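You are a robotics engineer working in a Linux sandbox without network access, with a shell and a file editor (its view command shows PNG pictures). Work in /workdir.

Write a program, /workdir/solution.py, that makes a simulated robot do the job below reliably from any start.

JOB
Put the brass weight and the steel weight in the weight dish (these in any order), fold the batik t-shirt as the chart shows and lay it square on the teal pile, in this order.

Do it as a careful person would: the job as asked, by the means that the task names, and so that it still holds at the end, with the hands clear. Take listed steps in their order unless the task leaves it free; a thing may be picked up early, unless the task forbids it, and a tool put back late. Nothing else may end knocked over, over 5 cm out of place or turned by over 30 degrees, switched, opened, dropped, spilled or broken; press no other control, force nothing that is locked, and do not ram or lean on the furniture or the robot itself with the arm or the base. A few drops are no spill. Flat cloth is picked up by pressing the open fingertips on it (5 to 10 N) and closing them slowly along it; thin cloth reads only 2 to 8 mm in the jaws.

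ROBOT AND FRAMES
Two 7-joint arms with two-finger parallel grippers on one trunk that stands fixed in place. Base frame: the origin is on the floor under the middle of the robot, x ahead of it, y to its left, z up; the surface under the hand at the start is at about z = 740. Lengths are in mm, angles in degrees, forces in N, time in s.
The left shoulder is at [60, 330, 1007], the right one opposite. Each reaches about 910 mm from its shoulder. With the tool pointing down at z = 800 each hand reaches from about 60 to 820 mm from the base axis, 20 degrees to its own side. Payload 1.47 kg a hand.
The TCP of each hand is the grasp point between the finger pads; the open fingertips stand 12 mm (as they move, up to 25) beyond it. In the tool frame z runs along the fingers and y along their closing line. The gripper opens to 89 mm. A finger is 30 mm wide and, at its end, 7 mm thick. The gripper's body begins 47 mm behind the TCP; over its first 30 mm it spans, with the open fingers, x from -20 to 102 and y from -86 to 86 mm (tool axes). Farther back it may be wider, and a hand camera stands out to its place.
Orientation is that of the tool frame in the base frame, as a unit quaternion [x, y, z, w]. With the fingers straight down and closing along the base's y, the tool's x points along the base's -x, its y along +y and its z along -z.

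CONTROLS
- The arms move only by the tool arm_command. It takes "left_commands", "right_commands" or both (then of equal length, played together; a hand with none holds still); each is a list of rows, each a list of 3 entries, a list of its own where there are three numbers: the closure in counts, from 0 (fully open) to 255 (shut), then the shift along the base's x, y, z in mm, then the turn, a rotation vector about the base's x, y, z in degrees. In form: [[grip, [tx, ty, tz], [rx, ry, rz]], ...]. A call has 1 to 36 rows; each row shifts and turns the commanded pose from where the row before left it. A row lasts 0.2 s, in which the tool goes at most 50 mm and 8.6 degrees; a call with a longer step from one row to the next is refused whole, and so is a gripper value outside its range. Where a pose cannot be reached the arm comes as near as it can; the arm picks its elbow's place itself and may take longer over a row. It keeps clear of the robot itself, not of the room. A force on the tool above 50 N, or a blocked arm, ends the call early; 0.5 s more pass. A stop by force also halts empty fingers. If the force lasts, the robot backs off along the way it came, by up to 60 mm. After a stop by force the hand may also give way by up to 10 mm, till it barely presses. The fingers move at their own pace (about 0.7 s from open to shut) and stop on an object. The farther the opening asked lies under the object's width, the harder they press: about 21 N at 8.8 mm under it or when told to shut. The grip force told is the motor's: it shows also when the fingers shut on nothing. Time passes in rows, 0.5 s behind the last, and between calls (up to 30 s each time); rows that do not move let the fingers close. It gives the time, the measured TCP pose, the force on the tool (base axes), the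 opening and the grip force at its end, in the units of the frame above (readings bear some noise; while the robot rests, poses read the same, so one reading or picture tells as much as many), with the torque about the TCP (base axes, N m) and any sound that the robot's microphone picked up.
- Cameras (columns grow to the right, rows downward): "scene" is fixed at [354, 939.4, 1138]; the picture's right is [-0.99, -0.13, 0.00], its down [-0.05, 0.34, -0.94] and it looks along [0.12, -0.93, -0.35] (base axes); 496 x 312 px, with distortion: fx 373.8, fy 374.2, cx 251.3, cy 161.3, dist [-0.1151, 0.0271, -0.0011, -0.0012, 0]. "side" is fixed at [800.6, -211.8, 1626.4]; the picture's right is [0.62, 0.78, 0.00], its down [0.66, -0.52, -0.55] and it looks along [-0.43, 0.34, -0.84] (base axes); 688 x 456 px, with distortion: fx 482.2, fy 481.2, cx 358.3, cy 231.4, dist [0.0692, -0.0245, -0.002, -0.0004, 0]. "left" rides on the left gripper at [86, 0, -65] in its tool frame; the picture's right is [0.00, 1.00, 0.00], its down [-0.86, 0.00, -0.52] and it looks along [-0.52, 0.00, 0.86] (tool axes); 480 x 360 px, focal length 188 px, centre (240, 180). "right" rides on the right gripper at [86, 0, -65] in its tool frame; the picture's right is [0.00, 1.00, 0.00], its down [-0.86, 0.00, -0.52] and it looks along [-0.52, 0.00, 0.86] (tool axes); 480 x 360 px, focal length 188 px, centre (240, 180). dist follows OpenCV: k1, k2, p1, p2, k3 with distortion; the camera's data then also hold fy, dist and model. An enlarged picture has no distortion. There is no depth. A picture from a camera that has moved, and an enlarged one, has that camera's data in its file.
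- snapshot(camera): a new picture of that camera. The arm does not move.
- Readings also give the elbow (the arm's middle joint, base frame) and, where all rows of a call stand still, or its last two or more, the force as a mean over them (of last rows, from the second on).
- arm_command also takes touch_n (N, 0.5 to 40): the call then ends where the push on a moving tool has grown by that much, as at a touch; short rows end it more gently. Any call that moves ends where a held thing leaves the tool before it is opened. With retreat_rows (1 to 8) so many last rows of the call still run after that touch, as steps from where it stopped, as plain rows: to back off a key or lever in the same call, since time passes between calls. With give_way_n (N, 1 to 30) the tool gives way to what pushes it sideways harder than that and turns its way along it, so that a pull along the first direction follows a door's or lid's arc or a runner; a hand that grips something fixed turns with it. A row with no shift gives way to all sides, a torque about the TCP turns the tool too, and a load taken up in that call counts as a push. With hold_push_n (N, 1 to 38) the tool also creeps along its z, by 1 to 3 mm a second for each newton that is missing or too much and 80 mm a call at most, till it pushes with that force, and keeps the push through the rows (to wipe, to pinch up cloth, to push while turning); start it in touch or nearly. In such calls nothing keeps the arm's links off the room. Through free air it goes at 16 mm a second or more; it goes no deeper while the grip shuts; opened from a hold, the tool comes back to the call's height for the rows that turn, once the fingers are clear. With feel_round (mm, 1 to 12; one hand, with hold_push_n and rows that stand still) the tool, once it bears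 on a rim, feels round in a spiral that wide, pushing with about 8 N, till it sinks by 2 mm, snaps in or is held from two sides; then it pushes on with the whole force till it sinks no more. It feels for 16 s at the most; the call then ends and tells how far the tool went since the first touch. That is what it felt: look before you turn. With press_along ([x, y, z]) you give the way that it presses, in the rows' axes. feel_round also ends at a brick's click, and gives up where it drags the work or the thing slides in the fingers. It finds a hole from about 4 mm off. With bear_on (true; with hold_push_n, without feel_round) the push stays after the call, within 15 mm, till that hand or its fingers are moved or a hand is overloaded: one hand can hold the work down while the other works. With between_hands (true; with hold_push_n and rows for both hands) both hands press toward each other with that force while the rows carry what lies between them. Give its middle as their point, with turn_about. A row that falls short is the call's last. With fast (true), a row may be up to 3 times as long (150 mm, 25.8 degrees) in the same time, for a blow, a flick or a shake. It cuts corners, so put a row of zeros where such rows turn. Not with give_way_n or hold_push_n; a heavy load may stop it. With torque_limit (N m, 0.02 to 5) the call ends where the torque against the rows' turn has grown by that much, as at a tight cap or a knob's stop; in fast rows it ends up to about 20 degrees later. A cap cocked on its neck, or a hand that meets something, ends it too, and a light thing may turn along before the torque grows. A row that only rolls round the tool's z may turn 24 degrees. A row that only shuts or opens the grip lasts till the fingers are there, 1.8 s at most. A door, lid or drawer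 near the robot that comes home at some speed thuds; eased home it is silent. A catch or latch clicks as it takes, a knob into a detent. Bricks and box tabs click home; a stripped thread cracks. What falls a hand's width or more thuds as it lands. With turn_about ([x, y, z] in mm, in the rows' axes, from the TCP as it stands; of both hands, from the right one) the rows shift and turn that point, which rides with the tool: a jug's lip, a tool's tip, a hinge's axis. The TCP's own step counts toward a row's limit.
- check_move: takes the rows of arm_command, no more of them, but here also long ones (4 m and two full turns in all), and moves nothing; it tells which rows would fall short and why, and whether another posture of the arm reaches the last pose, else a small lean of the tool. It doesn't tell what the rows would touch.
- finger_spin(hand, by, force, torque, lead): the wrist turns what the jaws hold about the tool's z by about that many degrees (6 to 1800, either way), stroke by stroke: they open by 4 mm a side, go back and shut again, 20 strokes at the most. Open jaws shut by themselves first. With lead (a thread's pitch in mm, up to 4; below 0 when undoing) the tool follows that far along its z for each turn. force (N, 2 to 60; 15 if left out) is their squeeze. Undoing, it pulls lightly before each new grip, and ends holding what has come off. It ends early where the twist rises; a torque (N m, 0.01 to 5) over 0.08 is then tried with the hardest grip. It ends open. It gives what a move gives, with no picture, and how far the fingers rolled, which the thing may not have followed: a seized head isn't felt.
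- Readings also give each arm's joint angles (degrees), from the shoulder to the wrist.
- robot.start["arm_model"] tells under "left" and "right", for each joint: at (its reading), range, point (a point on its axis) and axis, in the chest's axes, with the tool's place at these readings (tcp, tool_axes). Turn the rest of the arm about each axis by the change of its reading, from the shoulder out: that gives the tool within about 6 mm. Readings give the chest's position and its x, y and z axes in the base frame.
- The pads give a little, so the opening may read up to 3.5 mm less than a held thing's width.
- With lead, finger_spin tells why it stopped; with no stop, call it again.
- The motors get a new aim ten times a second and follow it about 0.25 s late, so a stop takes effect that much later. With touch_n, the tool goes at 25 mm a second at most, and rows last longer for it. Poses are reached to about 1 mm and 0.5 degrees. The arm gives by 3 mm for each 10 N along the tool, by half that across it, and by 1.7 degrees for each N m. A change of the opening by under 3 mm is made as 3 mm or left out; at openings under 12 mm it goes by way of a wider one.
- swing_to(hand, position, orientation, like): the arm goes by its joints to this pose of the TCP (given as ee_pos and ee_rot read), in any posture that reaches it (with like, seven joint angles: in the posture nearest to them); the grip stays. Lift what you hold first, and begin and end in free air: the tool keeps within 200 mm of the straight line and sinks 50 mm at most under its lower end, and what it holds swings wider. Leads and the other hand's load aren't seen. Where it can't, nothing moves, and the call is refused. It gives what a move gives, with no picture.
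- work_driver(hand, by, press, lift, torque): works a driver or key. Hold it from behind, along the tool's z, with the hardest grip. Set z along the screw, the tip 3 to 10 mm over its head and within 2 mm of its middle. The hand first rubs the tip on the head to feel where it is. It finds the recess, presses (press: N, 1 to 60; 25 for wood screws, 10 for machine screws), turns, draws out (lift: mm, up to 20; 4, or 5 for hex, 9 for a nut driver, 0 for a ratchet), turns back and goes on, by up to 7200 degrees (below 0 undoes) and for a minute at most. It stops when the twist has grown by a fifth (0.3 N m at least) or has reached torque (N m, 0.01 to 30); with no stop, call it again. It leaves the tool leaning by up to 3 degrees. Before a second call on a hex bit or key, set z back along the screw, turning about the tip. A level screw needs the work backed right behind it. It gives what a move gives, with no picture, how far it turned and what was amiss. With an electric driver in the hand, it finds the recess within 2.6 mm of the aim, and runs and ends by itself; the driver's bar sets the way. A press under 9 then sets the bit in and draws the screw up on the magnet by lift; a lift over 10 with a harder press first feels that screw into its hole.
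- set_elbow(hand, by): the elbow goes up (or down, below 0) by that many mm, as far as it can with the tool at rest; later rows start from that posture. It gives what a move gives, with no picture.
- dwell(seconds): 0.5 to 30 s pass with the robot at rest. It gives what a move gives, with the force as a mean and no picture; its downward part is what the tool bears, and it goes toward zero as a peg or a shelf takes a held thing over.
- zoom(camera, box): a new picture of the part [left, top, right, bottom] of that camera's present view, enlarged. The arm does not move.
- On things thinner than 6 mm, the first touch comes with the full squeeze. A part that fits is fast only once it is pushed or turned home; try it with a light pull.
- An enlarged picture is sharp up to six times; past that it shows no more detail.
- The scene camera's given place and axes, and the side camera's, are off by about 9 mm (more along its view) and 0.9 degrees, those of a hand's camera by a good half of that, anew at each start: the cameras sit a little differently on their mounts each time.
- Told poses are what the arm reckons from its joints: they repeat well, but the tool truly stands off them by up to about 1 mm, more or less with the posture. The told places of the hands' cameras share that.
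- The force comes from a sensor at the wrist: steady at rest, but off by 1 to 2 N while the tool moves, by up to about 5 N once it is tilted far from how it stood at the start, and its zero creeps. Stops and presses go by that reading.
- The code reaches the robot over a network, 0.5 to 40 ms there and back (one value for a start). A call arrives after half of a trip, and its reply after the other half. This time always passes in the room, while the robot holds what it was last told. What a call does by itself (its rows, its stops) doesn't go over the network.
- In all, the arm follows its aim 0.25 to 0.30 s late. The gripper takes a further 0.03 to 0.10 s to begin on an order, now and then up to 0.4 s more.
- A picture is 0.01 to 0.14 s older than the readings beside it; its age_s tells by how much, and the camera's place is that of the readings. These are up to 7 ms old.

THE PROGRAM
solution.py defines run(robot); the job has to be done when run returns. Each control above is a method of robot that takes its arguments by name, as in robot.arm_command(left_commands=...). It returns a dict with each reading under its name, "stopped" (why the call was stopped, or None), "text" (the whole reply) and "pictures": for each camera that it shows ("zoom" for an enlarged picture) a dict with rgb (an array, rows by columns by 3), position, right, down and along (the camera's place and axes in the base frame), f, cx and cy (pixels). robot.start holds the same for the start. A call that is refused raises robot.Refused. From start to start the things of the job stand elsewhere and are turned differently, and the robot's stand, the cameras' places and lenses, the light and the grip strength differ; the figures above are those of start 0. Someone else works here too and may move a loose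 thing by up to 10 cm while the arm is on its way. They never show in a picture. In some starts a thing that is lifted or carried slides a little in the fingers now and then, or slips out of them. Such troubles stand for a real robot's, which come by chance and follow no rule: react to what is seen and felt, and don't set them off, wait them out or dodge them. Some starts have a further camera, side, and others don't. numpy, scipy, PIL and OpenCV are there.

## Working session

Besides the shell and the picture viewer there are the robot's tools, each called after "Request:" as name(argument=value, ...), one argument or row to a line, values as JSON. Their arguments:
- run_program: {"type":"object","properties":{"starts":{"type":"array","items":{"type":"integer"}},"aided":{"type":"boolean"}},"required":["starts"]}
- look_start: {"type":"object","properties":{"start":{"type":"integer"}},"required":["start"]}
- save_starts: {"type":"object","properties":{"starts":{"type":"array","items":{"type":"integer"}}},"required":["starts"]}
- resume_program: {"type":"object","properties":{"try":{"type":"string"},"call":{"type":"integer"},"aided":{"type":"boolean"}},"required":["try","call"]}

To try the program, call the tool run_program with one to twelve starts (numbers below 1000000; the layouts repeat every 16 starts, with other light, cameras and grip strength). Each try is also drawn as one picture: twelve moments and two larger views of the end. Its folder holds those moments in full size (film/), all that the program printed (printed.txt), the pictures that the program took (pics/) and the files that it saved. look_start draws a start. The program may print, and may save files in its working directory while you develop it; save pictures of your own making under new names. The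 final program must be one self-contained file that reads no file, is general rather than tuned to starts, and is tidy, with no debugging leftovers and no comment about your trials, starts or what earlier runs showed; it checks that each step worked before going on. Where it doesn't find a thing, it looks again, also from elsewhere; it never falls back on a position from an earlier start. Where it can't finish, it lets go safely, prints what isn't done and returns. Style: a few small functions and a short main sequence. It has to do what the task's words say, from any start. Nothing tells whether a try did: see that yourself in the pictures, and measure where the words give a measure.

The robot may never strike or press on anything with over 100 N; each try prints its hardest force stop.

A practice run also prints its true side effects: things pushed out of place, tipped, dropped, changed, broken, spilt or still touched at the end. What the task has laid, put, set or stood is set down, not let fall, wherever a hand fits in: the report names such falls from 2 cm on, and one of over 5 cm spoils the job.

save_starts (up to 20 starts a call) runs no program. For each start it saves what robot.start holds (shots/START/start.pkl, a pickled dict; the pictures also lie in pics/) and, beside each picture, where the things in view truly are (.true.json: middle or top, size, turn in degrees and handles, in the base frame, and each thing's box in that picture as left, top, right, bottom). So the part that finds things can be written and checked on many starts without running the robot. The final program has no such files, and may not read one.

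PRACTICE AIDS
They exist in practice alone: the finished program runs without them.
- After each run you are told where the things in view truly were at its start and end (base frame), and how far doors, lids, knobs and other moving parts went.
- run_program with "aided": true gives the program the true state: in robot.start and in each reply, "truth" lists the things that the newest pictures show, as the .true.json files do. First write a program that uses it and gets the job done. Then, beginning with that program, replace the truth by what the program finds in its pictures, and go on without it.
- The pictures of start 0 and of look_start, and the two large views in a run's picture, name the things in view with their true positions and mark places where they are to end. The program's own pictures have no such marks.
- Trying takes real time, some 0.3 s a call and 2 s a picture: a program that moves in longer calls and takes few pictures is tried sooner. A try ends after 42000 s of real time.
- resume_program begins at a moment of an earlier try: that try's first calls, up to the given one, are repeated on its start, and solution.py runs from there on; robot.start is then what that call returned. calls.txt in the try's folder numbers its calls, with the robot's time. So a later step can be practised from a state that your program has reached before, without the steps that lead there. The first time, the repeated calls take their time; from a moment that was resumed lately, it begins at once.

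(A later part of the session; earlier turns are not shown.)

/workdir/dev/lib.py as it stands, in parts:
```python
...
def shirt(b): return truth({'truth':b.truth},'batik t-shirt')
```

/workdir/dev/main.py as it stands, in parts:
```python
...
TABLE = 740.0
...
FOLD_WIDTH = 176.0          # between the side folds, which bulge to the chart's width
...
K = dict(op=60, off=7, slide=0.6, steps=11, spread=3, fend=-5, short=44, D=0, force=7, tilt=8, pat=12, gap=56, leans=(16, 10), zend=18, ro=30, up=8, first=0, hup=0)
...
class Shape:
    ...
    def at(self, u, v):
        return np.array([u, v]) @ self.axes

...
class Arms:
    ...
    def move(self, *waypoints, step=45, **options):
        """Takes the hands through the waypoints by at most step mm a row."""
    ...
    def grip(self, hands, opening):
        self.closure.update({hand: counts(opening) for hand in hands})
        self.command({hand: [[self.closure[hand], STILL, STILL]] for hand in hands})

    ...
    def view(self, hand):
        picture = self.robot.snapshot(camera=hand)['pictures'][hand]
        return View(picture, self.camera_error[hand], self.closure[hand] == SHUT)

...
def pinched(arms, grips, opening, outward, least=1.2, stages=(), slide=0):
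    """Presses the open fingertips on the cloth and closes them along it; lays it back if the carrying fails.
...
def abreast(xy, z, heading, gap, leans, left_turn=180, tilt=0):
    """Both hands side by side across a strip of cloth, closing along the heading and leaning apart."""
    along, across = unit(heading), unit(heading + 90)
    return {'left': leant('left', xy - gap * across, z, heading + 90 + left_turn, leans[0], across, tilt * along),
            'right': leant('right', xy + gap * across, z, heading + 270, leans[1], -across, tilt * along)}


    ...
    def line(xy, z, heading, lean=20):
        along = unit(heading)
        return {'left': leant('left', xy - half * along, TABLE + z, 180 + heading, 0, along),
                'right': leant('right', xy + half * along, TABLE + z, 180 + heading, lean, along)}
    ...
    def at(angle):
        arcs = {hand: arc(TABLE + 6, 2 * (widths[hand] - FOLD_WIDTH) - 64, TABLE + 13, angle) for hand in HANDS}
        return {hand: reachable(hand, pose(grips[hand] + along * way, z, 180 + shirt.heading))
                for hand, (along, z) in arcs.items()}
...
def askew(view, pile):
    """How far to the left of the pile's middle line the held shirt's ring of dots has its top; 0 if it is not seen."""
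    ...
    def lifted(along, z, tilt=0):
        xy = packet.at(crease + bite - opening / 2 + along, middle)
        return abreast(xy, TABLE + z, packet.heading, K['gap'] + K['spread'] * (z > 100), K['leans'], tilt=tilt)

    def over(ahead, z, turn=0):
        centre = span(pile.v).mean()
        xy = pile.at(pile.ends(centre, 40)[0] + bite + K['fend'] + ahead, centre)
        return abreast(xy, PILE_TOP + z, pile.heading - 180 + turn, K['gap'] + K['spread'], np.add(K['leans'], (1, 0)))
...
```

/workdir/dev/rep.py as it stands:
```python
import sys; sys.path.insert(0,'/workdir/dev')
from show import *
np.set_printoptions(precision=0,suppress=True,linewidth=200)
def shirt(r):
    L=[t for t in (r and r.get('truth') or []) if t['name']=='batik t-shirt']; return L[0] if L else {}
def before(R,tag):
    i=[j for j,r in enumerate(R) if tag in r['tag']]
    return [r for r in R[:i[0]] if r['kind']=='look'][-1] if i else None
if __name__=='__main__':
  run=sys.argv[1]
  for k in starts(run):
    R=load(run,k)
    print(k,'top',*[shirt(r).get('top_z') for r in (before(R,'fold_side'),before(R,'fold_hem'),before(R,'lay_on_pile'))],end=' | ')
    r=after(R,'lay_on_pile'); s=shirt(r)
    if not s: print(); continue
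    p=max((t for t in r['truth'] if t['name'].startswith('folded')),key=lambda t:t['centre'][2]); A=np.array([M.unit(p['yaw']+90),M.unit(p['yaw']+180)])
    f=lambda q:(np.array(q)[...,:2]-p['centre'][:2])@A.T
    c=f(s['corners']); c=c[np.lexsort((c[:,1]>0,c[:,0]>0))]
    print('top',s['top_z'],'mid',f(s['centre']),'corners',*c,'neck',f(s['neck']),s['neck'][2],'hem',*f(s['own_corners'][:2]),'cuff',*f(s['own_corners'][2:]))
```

```bash
cd /workdir; sed -n 420,820p dev/main.py
```

```text
        return min((xy for xy in weights_in(view) if not in_dish(dish, xy) and np.linalg.norm(xy - near) < 130),
                   key=lambda xy: np.linalg.norm(xy - near), default=None)
    knob = {hand: reachable(hand, pose(arms.find('the weight', nearest, near, 880, hand), TABLE + 16))}
    arms.closure[hand] = counts(50)
    arms.move(shifted(knob, z=50))
    arms.move(knob, touch_n=6)
    if arms.miss(knob) > 5:
        raise Failed('the fingers do not get round the knob')
    arms.grip([hand], 0)
    if not 10 < arms.opening(hand) < 26:
        raise Failed('the knob is not in the fingers')
    return knob


def carry_weight(arms, weight, dish, half):
    """Carries a weight low over the table and sets it down in one half of the dish."""
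    hand = min(HANDS, key=lambda h: max(distance(h, weight), distance(h, dish.middle)))
    knob = take_weight(arms, hand, weight, dish)
    place = {hand: reachable(hand, pose(dish.middle + 28 * half * dish.axes[0], TABLE + 21))}
    arms.trail = [knob]
    try:
        arms.move(shifted(knob, z=32), shifted(place, z=27), step=30)
        arms.move(place, touch_n=6)
        if arms.miss(place) > 12:
            raise Failed('the weight does not go down into the dish')
    except Failed:
        if arms.opening(hand) > 18:
            arms.retrace()
        raise
    arms.grip([hand], 32)
    arms.move(shifted(place, z=90))


def put_weights(arms, flower):
    for eye in (1000, 1000, 1000, 1050, 960, 1000, 1050):
        dish = arms.find('the dish', dish_in, flower + [-220, 300], 1000)
        view = arms.look_at(dish.middle, 880)
        dish = dish_in(view) or dish
        inside = [xy for xy in weights_in(view) if in_dish(dish, xy)]
        if len(inside) == 2:
            return
        half = -1 if inside and (inside[0] - dish.middle) @ dish.axes[0] > 0 else 1
        try:
            for weight in loose_weights(arms, dish, flower, eye)[:1]:
                carry_weight(arms, weight, dish, half)
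        except Failed:
            arms.let_go()
    raise Failed('the weights are not both in the dish')


# ---------------------------------------------------------------- folding

def find_cloth(arms, near, stage):
    return arms.find('the cloth', lambda view: cloth_in(view, near, stage), near, stage.eye, 'right', 15)


def release(arms, way, stroke=45, opening=22, up=0):
    """Opens the fingers, strokes the pinched edge flat along the way it was laid and lifts the hands."""
    arms.grip(HANDS, opening)
    arms.move(shifted(arms.trail[-1], stroke * way, up), step=20)
    arms.rise(HANDS, 80)


@contextmanager
def pinched(arms, grips, opening, outward, least=1.2, stages=(), slide=0):
    """Presses the open fingertips on the cloth and closes them along it; lays it back if the carrying fails.

    The fingers pass the openings in stages, while the hands follow them outward by the share slide.
    """
    for hand in reversed(HANDS):
        arms.swing(hand, reachable(hand, shifted(grips, (0, 60 * SIDE[hand]), 120)[hand]))
    arms.closure.update({hand: counts(opening) for hand in HANDS})
    arms.move(shifted(grips, z=70), grips)
    if arms.miss(grips) > 12:
        raise Failed('the hands do not get to the cloth')
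    openings = [opening] * 3 + (list(stages) or [opening / 2]) + [0, 0]
    shifts = np.diff(np.maximum(openings + [0], 8)) * slide / 2
    rows = [[counts(o), [*(outward * s), 0], STILL] for o, s in zip(openings, shifts)]
    arms.closure.update({hand: SHUT for hand in HANDS})
    arms.command({hand: rows for hand in HANDS}, hold_push_n=K['force'] if len(stages) else 7, press_along=[0, 0, -1])
    arms.trail = [shifted(arms.poses(HANDS), z=8)]
    try:
        if min(map(arms.opening, HANDS)) < least:
            raise Failed('the fingers hold too few layers')
        yield
    except Failed:
        arms.retrace()
        release(arms, outward)
        raise


def arc(start, length, end, angle):
    """How far along and how high a pinched edge is at this angle of its fold."""
    angle = np.radians(angle)
    return length * (1 - np.cos(angle)) / 2, start + (end - start) * angle / np.pi + 0.4 * length * np.sin(angle)


def leant(hand, xy, z, yaw, lean, way, tilt=(0, 0)):
    """A pose that leans about the fingers' closing line, with their lower corners at the height z."""
    return reachable(hand, pose(xy, z + 15 * np.sin(np.radians(lean)), yaw, lean * way + tilt))


def abreast(xy, z, heading, gap, leans, left_turn=180, tilt=0):
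    """Both hands side by side across a strip of cloth, closing along the heading and leaning apart."""
    along, across = unit(heading), unit(heading + 90)
    return {'left': leant('left', xy - gap * across, z, heading + 90 + left_turn, leans[0], across, tilt * along),
            'right': leant('right', xy + gap * across, z, heading + 270, leans[1], -across, tilt * along)}


def turn_face_down(arms, shirt):
    """Lifts the shirt by its left fold line and lays it across the table, back up and with that side folded in."""
    middle = shirt.sides(shirt.u.min() + 100, 60).mean()
    crease = middle + FOLD_WIDTH / 2 + 2 + K['first']
    hem, top = shirt.ends(crease)
    half = (top - hem - 29) / 2
    start, centre = shirt.at(hem + 18 + half, crease), shirt.at(hem, middle)
    far = pose(shirt.at(top - 11, crease), TABLE + 10, 180, 20 * shirt.axes[0])
    slant = np.linalg.norm(reachable('right', far, shirt.heading)[4:])
    lift, end = np.array([min(start[0], 490), start[1] - 60]), np.array([max(centre[0] + 25, 318), centre[1]])

    def line(xy, z, heading, lean=20):
        along = unit(heading)
        return {'left': leant('left', xy - half * along, TABLE + z, 180 + heading, 0, along),
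                'right': leant('right', xy + half * along, TABLE + z, 180 + heading, lean, along)}
    with pinched(arms, line(start, 6, shirt.heading, slant), 32, shirt.axes[1]):
        arms.move(line(start - [0, 10], 50, shirt.heading, slant), line(lift, 220, shirt.heading - 10),
                  line(lift - [0, 30], 345, -30), line(end + [322, 0], 350, -75), line(end + [352, 0], 345, -90), step=35)
        arms.move(*[line(end + [x, 0], z, -90) for x, z in ((332, 315), (222, 210), (42, 47), (0, 12))], step=25)
    release(arms, unit(180))
    return end + [160, 0]


def fold_side(arms, shirt):
    """Folds the far side and its sleeve in."""
    near, far = shirt.sides(shirt.u.min() + 40)
    hem, tip = shirt.ends(far - 25)[0], shirt.v.max()
    cuff = shirt.u[shirt.v > tip - 12].mean() - 4
    way = -shirt.axes[1]
    grips = {'left': shirt.at(hem + 20, far - 11), 'right': shirt.at(cuff, tip - 11)}
    widths = {'left': far - near, 'right': tip - shirt.sides(cuff, 25)[0]}

    def at(angle):
        arcs = {hand: arc(TABLE + 6, 2 * (widths[hand] - FOLD_WIDTH) - 64, TABLE + 13, angle) for hand in HANDS}
        return {hand: reachable(hand, pose(grips[hand] + along * way, z, 180 + shirt.heading))
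                for hand, (along, z) in arcs.items()}
    with pinched(arms, at(0), 30, -way):
        arms.move(*[at(angle) for angle in range(15, 181, 15)], step=35)
    release(arms, way)
    return shirt.at(hem + 220, near + FOLD_WIDTH / 2 + 14)


def find_collar(arms, strip, reckoned):
    """The (u, v) between the collar's tips, from each camera's side of the strip; as reckoned if these disagree."""
    tips, sides = [], []
    for side, hand in enumerate(HANDS):
        for patch, _ in arms.view(hand).blobs('teal', STRIP.level, 2000):
            u, v = strip.axes @ points_of(patch).T
            if (np.hypot(u - reckoned[0] + 50, v - reckoned[1]) < 20).any():
                tips.append(u.max())
                sides.append(span(v[abs(u - u.max() + 45) < 12])[side])
    if len(sides) == 2 and abs(sides[1] - sides[0] - FOLD_WIDTH) < 30 and np.ptp(tips) < 25:
        return np.array([np.mean(tips), np.mean(sides)])
    return reckoned


def fold_hem(arms, strip):
    """Draws the strip to the left, out of the pile's way, and folds the hem up to the collar."""
    middle = strip.sides(strip.u.min() + 40).mean()
    grip = np.array([np.mean([strip.ends(middle + v)[0] for v in (-65, 65)]) + 15, middle])
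    collar = np.array([strip.u.max(), strip.sides(grip[0] + 385).mean()])
    draw = max(12, SHARED_Y + 138 - strip.at(*collar)[1])

    def at(angle, back, collar, turn=0):
        along, z = arc(TABLE + 10, collar[0] - K['short'] - grip[0] + back, TABLE + 13, angle)
        xy = strip.at(grip[0] - back + along, grip[1] + (collar[1] - grip[1]) * angle / 180)
        return abreast(xy, z, strip.heading + turn, 70, (3 + 7 * min(1, angle / 90), 2), left_turn=0)
    with pinched(arms, at(0, 0, collar), 42, -strip.axes[0]):
        lifted = [at(angle, 0, collar) for angle in (15, 30, 45)]
        collar[0] -= draw
        arms.move(*lifted, at(45, draw, collar), *[at(angle, draw - 12, collar) for angle in range(60, 121, 15)], step=35)
        seen = find_collar(arms, strip, collar)
        turn = np.degrees((seen[1] - collar[1]) / (strip.u.max() - grip[0]))
        arms.move(*[at(angle, draw - 12, seen, turn) for angle in range(135, 181, 15)], step=35)
    release(arms, strip.axes[0], up=K['hup'])
    return strip.at(seen[0] - 110, seen[1])


def fold(arms, step, shirt, before, after):
    """Does one fold, anew if it left the shirt as it was, and gives the shirt as it lies then."""
    for _ in range(3):
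        place = shirt.middle
        try:
            place = step(arms, shirt)
        except Failed:
            arms.let_go()
        shirt = find_cloth(arms, place, after)
        if shirt.fits(after.size):
            return shirt
        shirt = find_cloth(arms, shirt.middle, before)
        if not shirt.fits(before.size):
            break
    raise Failed('the t-shirt does not lie as the chart shows')


def fold_shirt(arms, flower):
    shirt = find_cloth(arms, flower - [40, 0], SPREAD)
    shirt = fold(arms, turn_face_down, shirt, SPREAD, TURNED)
    shirt = fold(arms, fold_side, shirt, TURNED, STRIP)
    return fold(arms, fold_hem, shirt, STRIP, PACKET)


# ---------------------------------------------------------------- the pile

def steered(pile, middle, heading, freedom):
    """The x nearest to this place's that a sideways push can end at, swerving by the share freedom of its way."""
    way = middle[1] - pile.middle[1]
    x = pile.middle[0] - way * np.tan(np.radians((pile.heading + heading) / 2))
    return x + np.clip(middle[0] - x, -freedom * abs(way), freedom * abs(way))


def push_pile(arms, pile, middle, heading):
    """Steers the pile to this place and heading with two fingertips against the side of its lowest shirt."""
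    (x0, y0), y1 = pile.middle, middle[1]
    way = np.sign(y1 - y0)
    heading = pile.heading + np.clip(heading - pile.heading, -0.4 * abs(y1 - y0), 0.4 * abs(y1 - y0))
    x1 = steered(pile, middle, heading, 0.2)
    course = CubicHermiteSpline([0, 1], [x0, x1], np.tan(np.radians([pile.heading, heading])) * (y0 - y1))

    def fingers(share, gap, z):
        turn = np.clip(np.degrees(np.arctan(course(share, 1) / (y0 - y1))), -40, 40)
        inward = way * unit(turn + 90)
        xy = [course(share), y0 + share * (y1 - y0)] + 3 * unit(turn) - (100 + gap) * inward
        return {'right': pose(xy, TABLE + z, 180 - 90 * way + turn, (15.5 - 1.5 * way) * inward)}
    arms.closure['right'] = 0
    arms.swing('right', fingers(0, 25, 110)['right'])
    arms.move(fingers(0, 25, -6))
    arms.move(*[fingers(share, 0, -6) for share in np.linspace(0, 1, 9)], step=16)
    arms.move(fingers(1, 30, 0))
    arms.move(fingers(1, 30, 130))


def slide_pile(arms, pile, middle, heading, stage):
    """Pushes the pile sideways till it is seen level with this place, and gives it as it lies there."""
    for _ in range(4):
        way = middle[1] - pile.middle[1]
        if abs(way) < 20:
            return pile
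        try:
            push_pile(arms, pile, middle, heading)
        except Failed:
            arms.let_go()
        pile = find_cloth(arms, arms.pose('right')[:2] + [0, 130 * np.sign(way)], stage)
    raise Failed('the pile does not slide')


def shared_place(pile, flower):
    """Where to slide the pile so that both hands reach over it."""
    wanted = np.clip(steered(pile, (0, SHARED_Y), 0, 0), max(420, flower[0] - 165), 480)
    return np.array([steered(pile, (wanted, SHARED_Y), 0, 0.15), SHARED_Y])


def askew(view, pile):
    """How far to the left of the pile's middle line the held shirt's ring of dots has its top; 0 if it is not seen."""
    cloth = view.blobs('teal', STACK.level + 5, 5000)
    dots = [(points_of(patch) - pile.middle) @ pile.axes.T for patch, _ in view.blobs('white', STACK.level + 5, 8)
            if cloth and patch.sum() < 200 and cloth[0][0][patch].all()]
    farthest = sorted(dots, key=lambda dot: -dot[:, 0].mean())[:4]
    large = [dot.mean(0) for dot in sorted(farthest, key=len)[-2:]]
    if len(large) < 2 or (abs(abs(large[0] - large[1]) - [0, 40]) > 12).any():
        return 0
    return (large[0] + large[1])[1] / 2


def turn_onto_pile(arms, packet, pile, opening, least):
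    """Lifts the folded shirt by its fold, lays it back on the pile, turned over, and draws it square."""
    middle = packet.sides(packet.u.min() + 50, 25).mean()
    crease = packet.ends(middle, 70)[0]
    bite = opening - K['off']
    hang = 218 - bite

    def lifted(along, z, tilt=0):
        xy = packet.at(crease + bite - opening / 2 + along, middle)
        return abreast(xy, TABLE + z, packet.heading, K['gap'] + K['spread'] * (z > 100), K['leans'], tilt=tilt)

    def over(ahead, z, turn=0):
        centre = span(pile.v).mean()
        xy = pile.at(pile.ends(centre, 40)[0] + bite + K['fend'] + ahead, centre)
        return abreast(xy, PILE_TOP + z, pile.heading - 180 + turn, K['gap'] + K['spread'], np.add(K['leans'], (1, 0)))
    descent = [over(x * hang + lead + K['D'], h * hang + 10) for x, h, lead in
               ((0.7, 0.85, 45), (0.49, 0.7, 40), (0.23, 0.45, 32), (0.08, 0.24, 34), (0, 0.08, 36))]
    with pinched(arms, lifted(0, 26, K['tilt']), opening, -packet.axes[0], least, np.linspace(opening, 12, K['steps'] + 1)[1:], K['slide']):
        arms.move(lifted(10 + K['slide'] * (opening - 8) / 2, 60), lifted(0.6 * hang, hang), lifted(0.6 * hang, hang + 75), step=35)
        arms.move(over(hang + 65, hang + 30), over(hang + 65, 0.85 * hang + 10), step=40)
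        arms.move(*descent[:3], step=28)
        arms.move(*descent[3:], step=22)
        turn = np.clip((-K['first'] / 2 - askew(arms.view('left'), pile)) / 3.3, -6, 6)
        arms.move(over(26 + K['D'], 24, turn), over(14, 22, turn), over(0, K['zend'], turn), step=12)
    release(arms, -pile.axes[0], bite + 4, K['ro'], K['up'])


def overhang(stack, pile):
    """How far the shirt stands out past the pile's ends and past its sides."""
    return abs((stack.points - pile.middle) @ pile.axes.T - [3, 0]).max(axis=0) - CHART_SIZE / 2


def pat_sides(arms, pile):
    """Pats both sides of the collar end in till they are flush with the pile."""
    def beside(gap, z):
        return abreast(pile.middle + 62 * pile.axes[0], PILE_TOP + z, pile.heading - 180, 103 + gap, (0, 0))
    for hand in reversed(HANDS):
        arms.swing(hand, beside(45, 110)[hand])
    arms.closure.update({hand: counts(50) for hand in HANDS})
    arms.move(beside(45, -14))
    arms.move(beside(0, -14), beside(45, -14), step=12)
    arms.move(beside(45, 110))


def lay_on_pile(arms, packet, pile):
    """Turns the folded shirt onto the pile, with a deeper pinch if the last held too little."""
    for opening, least in ((K['op'], 5.5), (K['op'] + 8, 5.5), (K['op'] + 14, 1.2)):
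        packet = find_cloth(arms, packet.middle, PACKET)
        if not packet.fits(PACKET.size):
            break
        try:
            return turn_onto_pile(arms, packet, pile, opening, least)
        except Failed:
            arms.let_go()
    raise Failed('the t-shirt does not come up by its fold')


def check_stack(arms, pile):
    """Sees that the shirt lies square on the pile with the flower up, after patting it flush if need be."""
    stack = find_cloth(arms, pile.middle, STACK)
    if overhang(stack, pile)[1] > K['pat']:
        pat_sides(arms, pile)
        stack = find_cloth(arms, pile.middle, STACK)
    petals = arms.view('right').blobs('red', STACK.level + 15, 150)
    if sum(patch.sum() for patch, _ in petals) < 2000 or overhang(stack, pile).max() > CHART_TOLERANCE:
        raise Failed('the t-shirt does not lie square on the pile, flower up')


def stack_shirt(arms, packet, flower):
    """Slides the pile within reach of both hands, lays the shirt on it and slides it back to its place."""
    home = find_cloth(arms, find_cloth(arms, flower + [-130, -420], PILE._replace(eye=1080)).middle, PILE)
    pile = slide_pile(arms, home, shared_place(home, flower), 0, PILE)
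    try:
        lay_on_pile(arms, packet, pile)
        check_stack(arms, pile)
    finally:
        stack = slide_pile(arms, find_cloth(arms, pile.middle, STACK), home.middle, home.heading, STACK)
    if np.linalg.norm(stack.middle - home.middle) > 45 or abs(stack.heading - home.heading) > 25:
        raise Failed('the pile is not back in its place')


def run(robot):
    arms = Arms(robot)
    to_do = ['put the weights in the dish', 'fold the t-shirt', 'lay it square on the pile']
    try:
        flower = get_ready(arms)
        put_weights(arms, flower)
        to_do.pop(0)
        packet = fold_shirt(arms, flower)
        to_do.pop(0)
        stack_shirt(arms, packet, flower)
    except Failed as why:
        arms.let_go()
        print(f'Not done: {"; ".join(to_do)} ({why}).')
```

```bash
cd /workdir; cat /tmp/v.py 2>/dev/null | head -30; cat dev/build.py; awk 'length>120{print FILENAME": "FNR": "length}' dev/main.py; cat dev/fake.py | head -70; ls runs | tail -15
```

```text
VARIANTS={324:dict(op=56),325:dict(op=60,first=-4),326:dict(op=65,hup=5),327:dict(op=56,first=-4,hup=5),328:dict(op=60,hup=5),329:dict(op=65,first=-4),
330:dict(op=56,hup=5),331:dict(op=60,first=-4,hup=5),332:dict(op=65),333:dict(op=56,first=-4),334:dict(op=60),335:dict(op=65,first=-4,hup=5)}
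"""python dev/build.py RUN [variants-file]: solution.py = main.py (+ probe.py with the variants)."""
import sys, shutil
run=sys.argv[1]; s=open('/workdir/dev/main.py').read(); shutil.copy('/workdir/dev/main.py',f'/workdir/dev/main{run}.py')
if len(sys.argv)>2: s+='\n\n'+open(sys.argv[2]).read()+'\n'+open('/workdir/dev/probe.py').read()
open('/workdir/solution.py','w').write(s)
dev/main.py: 39: 164
dev/main.py: 546: 122
dev/main.py: 599: 122
dev/main.py: 710: 140
dev/main.py: 711: 132
"""Runs solution.py against a stand-in robot that replays recorded views (logic test only)."""
import sys,os,pickle,importlib.util,numpy as np,cv2
from scipy.spatial.transform import Rotation as Ro
sys.path.insert(0,'/workdir/dev')
spec=importlib.util.spec_from_file_location('sol','/workdir/solution.py'); M=importlib.util.module_from_spec(spec); spec.loader.exec_module(M)
REC=pickle.load(open('/workdir/runs/020_start95/rec.pkl','rb')); L=[r for r in REC if r['kind']=='look']
def after(tag,n=0):
    i=[j for j,r in enumerate(REC) if tag in r['tag']][-1]; return [r for r in REC[i+1:] if r['kind']=='look'][n]
class Fake:
    class Refused(Exception): pass
    def __init__(s,fail=()):
        s.start=pickle.load(open('/workdir/shots/15/start.pkl','rb')); s.st={k:v for k,v in s.start.items() if k!='pictures'}; s.n=0; s.pinches=0; s.fail=list(fail); s.queue=None; s.yaw={}
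    def set(s,h,p,R):
        s.st[h+'_ee_pos']=np.array(p); s.st[h+'_ee_rot']=R.as_quat()
    def wind(s,h,yaw):
        b=M.bearing(h,s.st[h+'_ee_pos']); s.st[h+'_joint angles']=[0]*6+[(yaw-b-180)*M.SIDE[h]]; s.yaw[h]=yaw
    def swing_to(s,hand,position,orientation,like):
        s.set(hand,position,Ro.from_quat(orientation)); s.st[hand+'_joint angles']=like; s.yaw[hand]=M.bearing(hand,np.array(position))+180+M.SIDE[hand]*like[6]; s.st['stopped']=None; return dict(s.st)
    def arm_command(s,left_commands=None,right_commands=None,**o):
        s.st['stopped']=None; s.st['time']+=1
        for h,rows in (('left',left_commands),('right',right_commands)):
            if not rows: continue
            assert 1<=len(rows)<=36
            for g,t,r in rows:
                assert np.linalg.norm(t)<=50 and np.linalg.norm(r)<=8.6 and 0<=g<=255,(g,t,r)
                s.set(h,s.st[h+'_ee_pos']+np.array(t),Ro.from_rotvec(r,degrees=True)*Ro.from_quat(s.st[h+'_ee_rot'])); s.wind(h,s.yaw[h]+r[2])
            if g<255: s.st[h+'_opening']=89*(1-g/255)
            elif 'hold_push_n' in o: s.st[h+'_opening']=8.
            elif len(rows)==1 and s.st[h+'_opening']>30: s.st[h+'_opening']=20.
        if 'hold_push_n' in o:
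            s.pinches+=1
            if s.fail and s.fail[0]==s.pinches: s.fail.pop(0); s.pinches-=1; s.st['left_opening']=0.3
        return dict(s.st)
    def zoom(s,camera,box): return dict(pictures=dict(zoom=s.start['pictures']['scene']))
    def snapshot(s,camera):
        import traceback
        names=[f.name for f in traceback.extract_stack()]
        if '_mark' in names: return dict(pictures={camera:L[0]['pic']})
        if 'fold_shirt' not in names and 'stack_shirt' not in names:
            s.n+=1; return dict(pictures={camera:L[s.n-1]['pic']})
        if 'find_collar' in names:
            r=after('fold_side'); v=M.View(r['pic'],r['err']); R=Ro.from_quat(s.st[camera+'_ee_rot'])
            pic=dict(r['pic'],position=s.st[camera+'_ee_pos']+R.apply([86,0,-65]),right=R.apply([0,1,0]),down=R.apply([-.8563,0,-.5165]),along=R.apply([-.5165,0,.8563]))
            w=M.View(pic,[x['err'] for x in L if x['hand']==camera][-1]); H=lambda V,d:V.projection@np.c_[np.eye(3)[:,:2],np.r_[d,746]-V.position]
            pic['rgb']=cv2.warpPerspective(r['pic']['rgb'],H(w,[-12,70])@np.linalg.inv(H(v,[0,0])),(480,360),borderValue=(200,200,200)); cv2.imwrite('/tmp/c_'+camera+'.png',pic['rgb'][:,:,::-1]); return dict(pictures={camera:pic})
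        if 'stack_shirt' in names:
            y=s.st['right_ee_pos'][1]
            r=after('fold_hem',3) if y>-150 else after('fold_hem',1) if y<-340 else after('fold_hem',2) if s.pinches<4 else after('lay_on_pile')
        else: r=[[x for x in REC[:[j for j,q in enumerate(REC) if 'turn_face' in q['tag']][0]] if x['kind']=='look'][-1],after('turn_face_down'),after('fold_side'),after('fold_hem',3)][s.pinches]
        return dict(pictures={camera:r['pic']})
os.makedirs('/tmp/fake_start300',exist_ok=True); os.chdir('/tmp/fake_start300'); open('log.txt','w')
M.run(Fake([int(a) for a in sys.argv[1:]]))
022_start321
022_start322
022_start323
023_start324
023_start325
023_start326
023_start327
023_start328
023_start329
023_start330
023_start331
023_start332
023_start333
023_start334
023_start335
```

```bash
cd /workdir; cat dev/lay.py; cat dev/sheets.py; cat dev/show.py
```

```text
"""neck and hem (pile frame) through the lay, with pinch readings."""
import sys,re; sys.path.insert(0,'/workdir/dev')
from rep import *
V=lambda r:M.View(r['pic'],r['err'])
def line(run,k):
    R=load(run,k); log=open(f'/workdir/runs/{run}_start{k}/log.txt').read()
    I=[j for j,r in enumerate(R) if ('turn_onto_pile' in r['tag'] or r['tag'].endswith('done')) and r['kind']!='hand']
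    if not I: return print(k,'no lay')
    post=[r for r in R[I[-1]:] if r['kind']=='look']
    P=[t for t in post[0]['truth'] if t['name'].startswith('folded')]
    p=max(P,key=lambda t:t['centre'][2]); A=np.array([M.unit(p['yaw']+90),M.unit(p['yaw']+180)]); f=lambda q:np.r_[(np.array(q)[:2]-p['centre'][:2])@A.T,q[2]]
    pin=[l for l in log.splitlines() if 'turn_onto_pile' in l and 'pinched]' in l][3::4]
    pre=[r for r in R[:I[0]] if r['kind']=='look'][-1]; b=shirt(pre)
    pk=M.cloth_in(V(pre),b['centre'][:2],M.PACKET); mid=pk.sides(pk.u.min()+50,25).mean(); h=mid-np.array(b['own_corners'])[:,:2]@pk.axes[1]
    s0=shirt(R[I[0]]); a=mid-np.array(s0['own_corners'])[:2,:2]@pk.axes[1] if s0 else ''
    S=[shirt(R[j]) for j in I[1:] if shirt(R[j])]
    st=M.cloth_in(V(post[0]),p['centre'][:2],M.STACK); q=(st.points-p['centre'][:2])@A.T
    print(k,'pinch',*['/'.join(re.findall(r'o=(\S+)',l)) for l in pin],'w %.0f'%np.ptp(pk.sides(pk.u.min()+50,25)),'hem,cuff',h,'air',a,'L',np.array([f(s['own_corners'][0])[1] for s in S]),'R',np.array([f(s['own_corners'][1])[1] for s in S]))
    print('      neck u',np.array([f(s['neck'])[0] for s in S]),'v',np.array([f(s['neck'])[1] for s in S]),'outline',q.min(0),q.max(0),np.ptp(q,axis=0),'top',S[-1]['top_z'])
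if __name__=='__main__':
  for k in (map(int,sys.argv[2:]) if sys.argv[2:] else starts(sys.argv[1])): line(sys.argv[1],k)
import sys; sys.path.insert(0,'/workdir/dev')
from show import *
run=sys.argv[1]; S=starts(run); ims=[];ims2=[]
def boxed(r,z):
    P=[t for t in r.get('truth') or [] if t['name'].startswith('folded')]
    if not P: return norm(top(r,centre(r,z),150,150,z,.8))
    p=max(P,key=lambda t:t['centre'][2]); im=norm(top(r,p['centre'],150,150,z,.8,p['yaw']+90)).copy()
    cv2.rectangle(im,(75,50),(300,325),(255,255,0),1); return im
ims3=[]
for k in S:
    R=load(run,k); L=[r for r in R if r['kind']=='look']
    i=[j for j,r in enumerate(R) if 'lay_on_pile' in r['tag'] and r['kind']!='look']
    r=[r for r in R[:i[0]] if r['kind']=='look'][-1] if i else None
    ims.append(norm(top(r,centre(r,750),150,150,750,.8,-90)) if r else None)
    post=[r for r in R[i[-1]:] if r['kind']=='look'] if i else []
    ims2.append(boxed(post[0],797) if post else None); ims3.append(boxed(L[-1],797))
sheet('/tmp/a.png',ims,S,4,(300,300)); sheet('/tmp/b.png',ims2,S,4,(375,375)); sheet('/tmp/c.png',ims3,S,4,(375,375))
import sys,glob,pickle,os; sys.path.insert(0,'/workdir/dev')
import numpy as np, cv2, main as M
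def load(run,k): return pickle.load(open(f'/workdir/runs/{run}_start{k}/rec.pkl','rb'))
def starts(run): return sorted(int(p.split('start')[-1]) for p in glob.glob(f'/workdir/runs/{run}_start*'))
def top(r,c,hx,hy,z,s=1.,ang=0):
    v=M.View(r['pic'],r['err']); X,Y=np.meshgrid(np.arange(hx,-hx,-s),np.arange(hy,-hy,-s),indexing='ij')
    a,b=M.unit(ang),M.unit(ang+90)
    P=np.stack([c[0]+X*a[0]+Y*b[0],c[1]+X*a[1]+Y*b[1],X*0+z],-1); p=(P-v.position)@v.projection.T; uv=(p[...,:2]/p[...,2:]).astype(np.float32)
    return cv2.remap(r['pic']['rgb'],uv[...,0],uv[...,1],cv2.INTER_CUBIC)
def centre(r,z):
    v=M.View(r['pic'],r['err']); c=v.point([240,125],z)
    L=[M.points_of(p).mean(0) for p,w in v.blobs('teal',z,10000)]
    return min(L,key=lambda q:np.linalg.norm(q-c)) if L else c
def norm(im): 
    g=np.percentile(im.reshape(-1,3),95,axis=0); return np.clip(255*(im/np.maximum(g,120)*.9)**.8,0,255).astype(np.uint8)
def sheet(name,ims,labels,cols,size=None):
    size=size or ims[0].shape[1::-1]; out=[]
    for i,l in zip(ims,labels):
        i=np.zeros((size[1],size[0],3),np.uint8) if i is None else cv2.resize(np.ascontiguousarray(i[:,:,::-1]),size,interpolation=cv2.INTER_AREA)
        cv2.putText(i,str(l),(4,18),0,.6,(0,0,0),3); cv2.putText(i,str(l),(4,18),0,.6,(0,255,255),1); out.append(i)
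    while len(out)%cols: out.append(out[0]*0)
    cv2.imwrite(name,np.vstack([np.hstack(out[i:i+cols]) for i in range(0,len(out),cols)]))
def after(rec,tag,n=0):
    idx=[i for i,r in enumerate(rec) if tag in r['tag']]
    L=[r for r in rec[idx[-1]+1:] if r['kind']=='look'] if idx else []
    return L[n] if len(L)>n else None
def pick(rec,a,b,kind,hand=None):
    L=[r for r in rec if a in r['tag'] and r['tag'].endswith(b) and r['kind']==kind and (hand is None or r.get('hand')==hand)]
    return L[-1]['pic']['rgb'] if L else None
```

```bash
cd /workdir; python - <<'E'
s=open('dev/main.py').read()
def rep(a,b):
    global s
    assert s.count(a)==1,(s.count(a),a)
    s=s.replace(a,b)
import re
s=re.sub(r"\nK = dict\(.*\)\n","",s)
rep("hold_push_n=K['force'] if len(stages) else 7,","hold_push_n=7,")
rep("crease = middle + FOLD_WIDTH / 2 + 2 + K['first']","crease = middle + FOLD_WIDTH / 2")
rep("""        arms.move(line(start - [0, 10], 50, shirt.heading, slant), line(lift, 220, shirt.heading - 10),
                  line(lift - [0, 30], 345, -30), line(end + [322, 0], 350, -75), line(end + [352, 0], 345, -90), step=35)
""","""        arms.move(line(start - [0, 10], 50, shirt.heading, slant), line(lift, 220, shirt.heading - 10),
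                  line(lift - [0, 30], 345, -30), line(end + [322, 0], 350, -75), line(end + [352, 0], 345, -90),
                  step=35)
""")
rep("SHARED_Y + 138","SHARED_Y + 144")
rep("collar[0] - K['short'] - grip[0] + back","collar[0] - 44 - grip[0] + back")
rep("""        arms.move(*lifted, at(45, draw, collar), *[at(angle, draw - 12, collar) for angle in range(60, 121, 15)], step=35)
""","""        raised = [at(angle, draw - 12, collar) for angle in range(60, 121, 15)]
        arms.move(*lifted, at(45, draw, collar), *raised, step=35)
""")
rep("up=K['hup']","up=3")
rep("bite = opening - K['off']","bite = opening - 7")
rep("""        return abreast(xy, TABLE + z, packet.heading, K['gap'] + K['spread'] * (z > 100), K['leans'], tilt=tilt)
""","""        return abreast(xy, TABLE + z, packet.heading, 59 if z > 100 else 56, (16, 10), tilt=tilt)
""")
rep("bite + K['fend'] + ahead","bite - 5 + ahead")
rep("K['gap'] + K['spread'], np.add(K['leans'], (1, 0)))","59, (17, 10))")
rep("lead + K['D'], h","lead, h")
rep("""    with pinched(arms, lifted(0, 26, K['tilt']), opening, -packet.axes[0], least, np.linspace(opening, 12, K['steps'] + 1)[1:], K['slide']):
        arms.move(lifted(10 + K['slide'] * (opening - 8) / 2, 60), lifted(0.6 * hang, hang), lifted(0.6 * hang, hang + 75), step=35)
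""","""    stages = np.linspace(opening, 12, 12)[1:]
    with pinched(arms, lifted(0, 26, 8), opening, -packet.axes[0], least, stages, slide=0.6):
        arms.move(lifted(10 + 0.3 * (opening - 8), 60), lifted(0.6 * hang, hang), lifted(0.6 * hang, hang + 75),
                  step=35)
""")
rep("(-K['first'] / 2 - askew(arms.view('left'), pile))","(1 - askew(arms.view('left'), pile))")
rep("over(26 + K['D'], 24, turn), over(14, 22, turn), over(0, K['zend'], turn)","over(26, 24, turn), over(14, 22, turn), over(0, 18, turn)")
rep("bite + 4, K['ro'], K['up'])","stroke=bite + 4, opening=30, up=8)")
rep("((K['op'], 5.5), (K['op'] + 8, 5.5), (K['op'] + 14, 1.2))","((62, 5.5), (66, 5.5), (70, 1.2))")
rep("> K['pat']","> 12")
assert "K[" not in s
open('dev/main.py','w').write(s)
E
awk 'length>120{print FILENAME": "FNR": "length}' dev/main.py; sed -n 28,44p dev/main.py; diff dev/main023.py dev/main.py | head -90; python dev/build.py 024; python dev/fake.py; python dev/fake.py 1 4; python -m pyflakes solution.py 2>&1 | head
```

```text
MAP_ORIGIN, MAP_SIZE = np.array([100, -850]), (850, 1450)

# How the cloth lies: its heading, its length and width, its outline's height and the height to look from.
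Stage = namedtuple('Stage', 'heading size level eye convex', defaults=[False])
SPREAD = Stage(0, (450, 505), TABLE + 2, 1110)
TURNED = Stage(-90, (450, 342), TABLE + 4, 1060)
STRIP = Stage(-90, (450, 190), TABLE + 6, 960)
PACKET = Stage(-90, (225, 192), TABLE + 10, 960)
PILE = Stage(0, CHART_SIZE, PILE_TOP - 10, 990, True)
STACK = Stage(0, CHART_SIZE, PILE_TOP + 15, 1020, True)


class Failed(Exception):
    """A step did not work."""


def unit(angle):
39,40d38
< K = dict(op=60, off=7, slide=0.6, steps=11, spread=3, fend=-5, short=44, D=0, force=7, tilt=8, pat=12, gap=56, leans=(16, 10), zend=18, ro=30, up=8, first=0, hup=0)
< 
499c497
<     arms.command({hand: rows for hand in HANDS}, hold_push_n=K['force'] if len(stages) else 7, press_along=[0, 0, -1])
---
>     arms.command({hand: rows for hand in HANDS}, hold_push_n=7, press_along=[0, 0, -1])
532c530
<     crease = middle + FOLD_WIDTH / 2 + 2 + K['first']
---
>     crease = middle + FOLD_WIDTH / 2
546c544,545
<                   line(lift - [0, 30], 345, -30), line(end + [322, 0], 350, -75), line(end + [352, 0], 345, -90), step=35)
---
>                   line(lift - [0, 30], 345, -30), line(end + [322, 0], 350, -75), line(end + [352, 0], 345, -90),
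>                   step=35)
590c589
<     draw = max(12, SHARED_Y + 138 - strip.at(*collar)[1])
---
>     draw = max(12, SHARED_Y + 144 - strip.at(*collar)[1])
593c592
<         along, z = arc(TABLE + 10, collar[0] - K['short'] - grip[0] + back, TABLE + 13, angle)
---
>         along, z = arc(TABLE + 10, collar[0] - 44 - grip[0] + back, TABLE + 13, angle)
599c598,599
<         arms.move(*lifted, at(45, draw, collar), *[at(angle, draw - 12, collar) for angle in range(60, 121, 15)], step=35)
---
>         raised = [at(angle, draw - 12, collar) for angle in range(60, 121, 15)]
>         arms.move(*lifted, at(45, draw, collar), *raised, step=35)
603c603
<     release(arms, strip.axes[0], up=K['hup'])
---
>     release(arms, strip.axes[0], up=3)
697c697
<     bite = opening - K['off']
---
>     bite = opening - 7
702c702
<         return abreast(xy, TABLE + z, packet.heading, K['gap'] + K['spread'] * (z > 100), K['leans'], tilt=tilt)
---
>         return abreast(xy, TABLE + z, packet.heading, 59 if z > 100 else 56, (16, 10), tilt=tilt)
706,708c706,708
<         xy = pile.at(pile.ends(centre, 40)[0] + bite + K['fend'] + ahead, centre)
<         return abreast(xy, PILE_TOP + z, pile.heading - 180 + turn, K['gap'] + K['spread'], np.add(K['leans'], (1, 0)))
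<     descent = [over(x * hang + lead + K['D'], h * hang + 10) for x, h, lead in
---
>         xy = pile.at(pile.ends(centre, 40)[0] + bite - 5 + ahead, centre)
>         return abreast(xy, PILE_TOP + z, pile.heading - 180 + turn, 59, (17, 10))
>     descent = [over(x * hang + lead, h * hang + 10) for x, h, lead in
710,711c710,713
<     with pinched(arms, lifted(0, 26, K['tilt']), opening, -packet.axes[0], least, np.linspace(opening, 12, K['steps'] + 1)[1:], K['slide']):
<         arms.move(lifted(10 + K['slide'] * (opening - 8) / 2, 60), lifted(0.6 * hang, hang), lifted(0.6 * hang, hang + 75), step=35)
---
>     stages = np.linspace(opening, 12, 12)[1:]
>     with pinched(arms, lifted(0, 26, 8), opening, -packet.axes[0], least, stages, slide=0.6):
>         arms.move(lifted(10 + 0.3 * (opening - 8), 60), lifted(0.6 * hang, hang), lifted(0.6 * hang, hang + 75),
>                   step=35)
715,717c717,719
<         turn = np.clip((-K['first'] / 2 - askew(arms.view('left'), pile)) / 3.3, -6, 6)
<         arms.move(over(26 + K['D'], 24, turn), over(14, 22, turn), over(0, K['zend'], turn), step=12)
<     release(arms, -pile.axes[0], bite + 4, K['ro'], K['up'])
---
>         turn = np.clip((1 - askew(arms.view('left'), pile)) / 3.3, -6, 6)
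>         arms.move(over(26, 24, turn), over(14, 22, turn), over(0, 18, turn), step=12)
>     release(arms, -pile.axes[0], stroke=bite + 4, opening=30, up=8)
739c741
<     for opening, least in ((K['op'], 5.5), (K['op'] + 8, 5.5), (K['op'] + 14, 1.2)):
---
>     for opening, least in ((62, 5.5), (66, 5.5), (70, 1.2)):
753c755
<     if overhang(stack, pile)[1] > K['pat']:
---
>     if overhang(stack, pile)[1] > 12:
python3.13: No module named pyflakes
```

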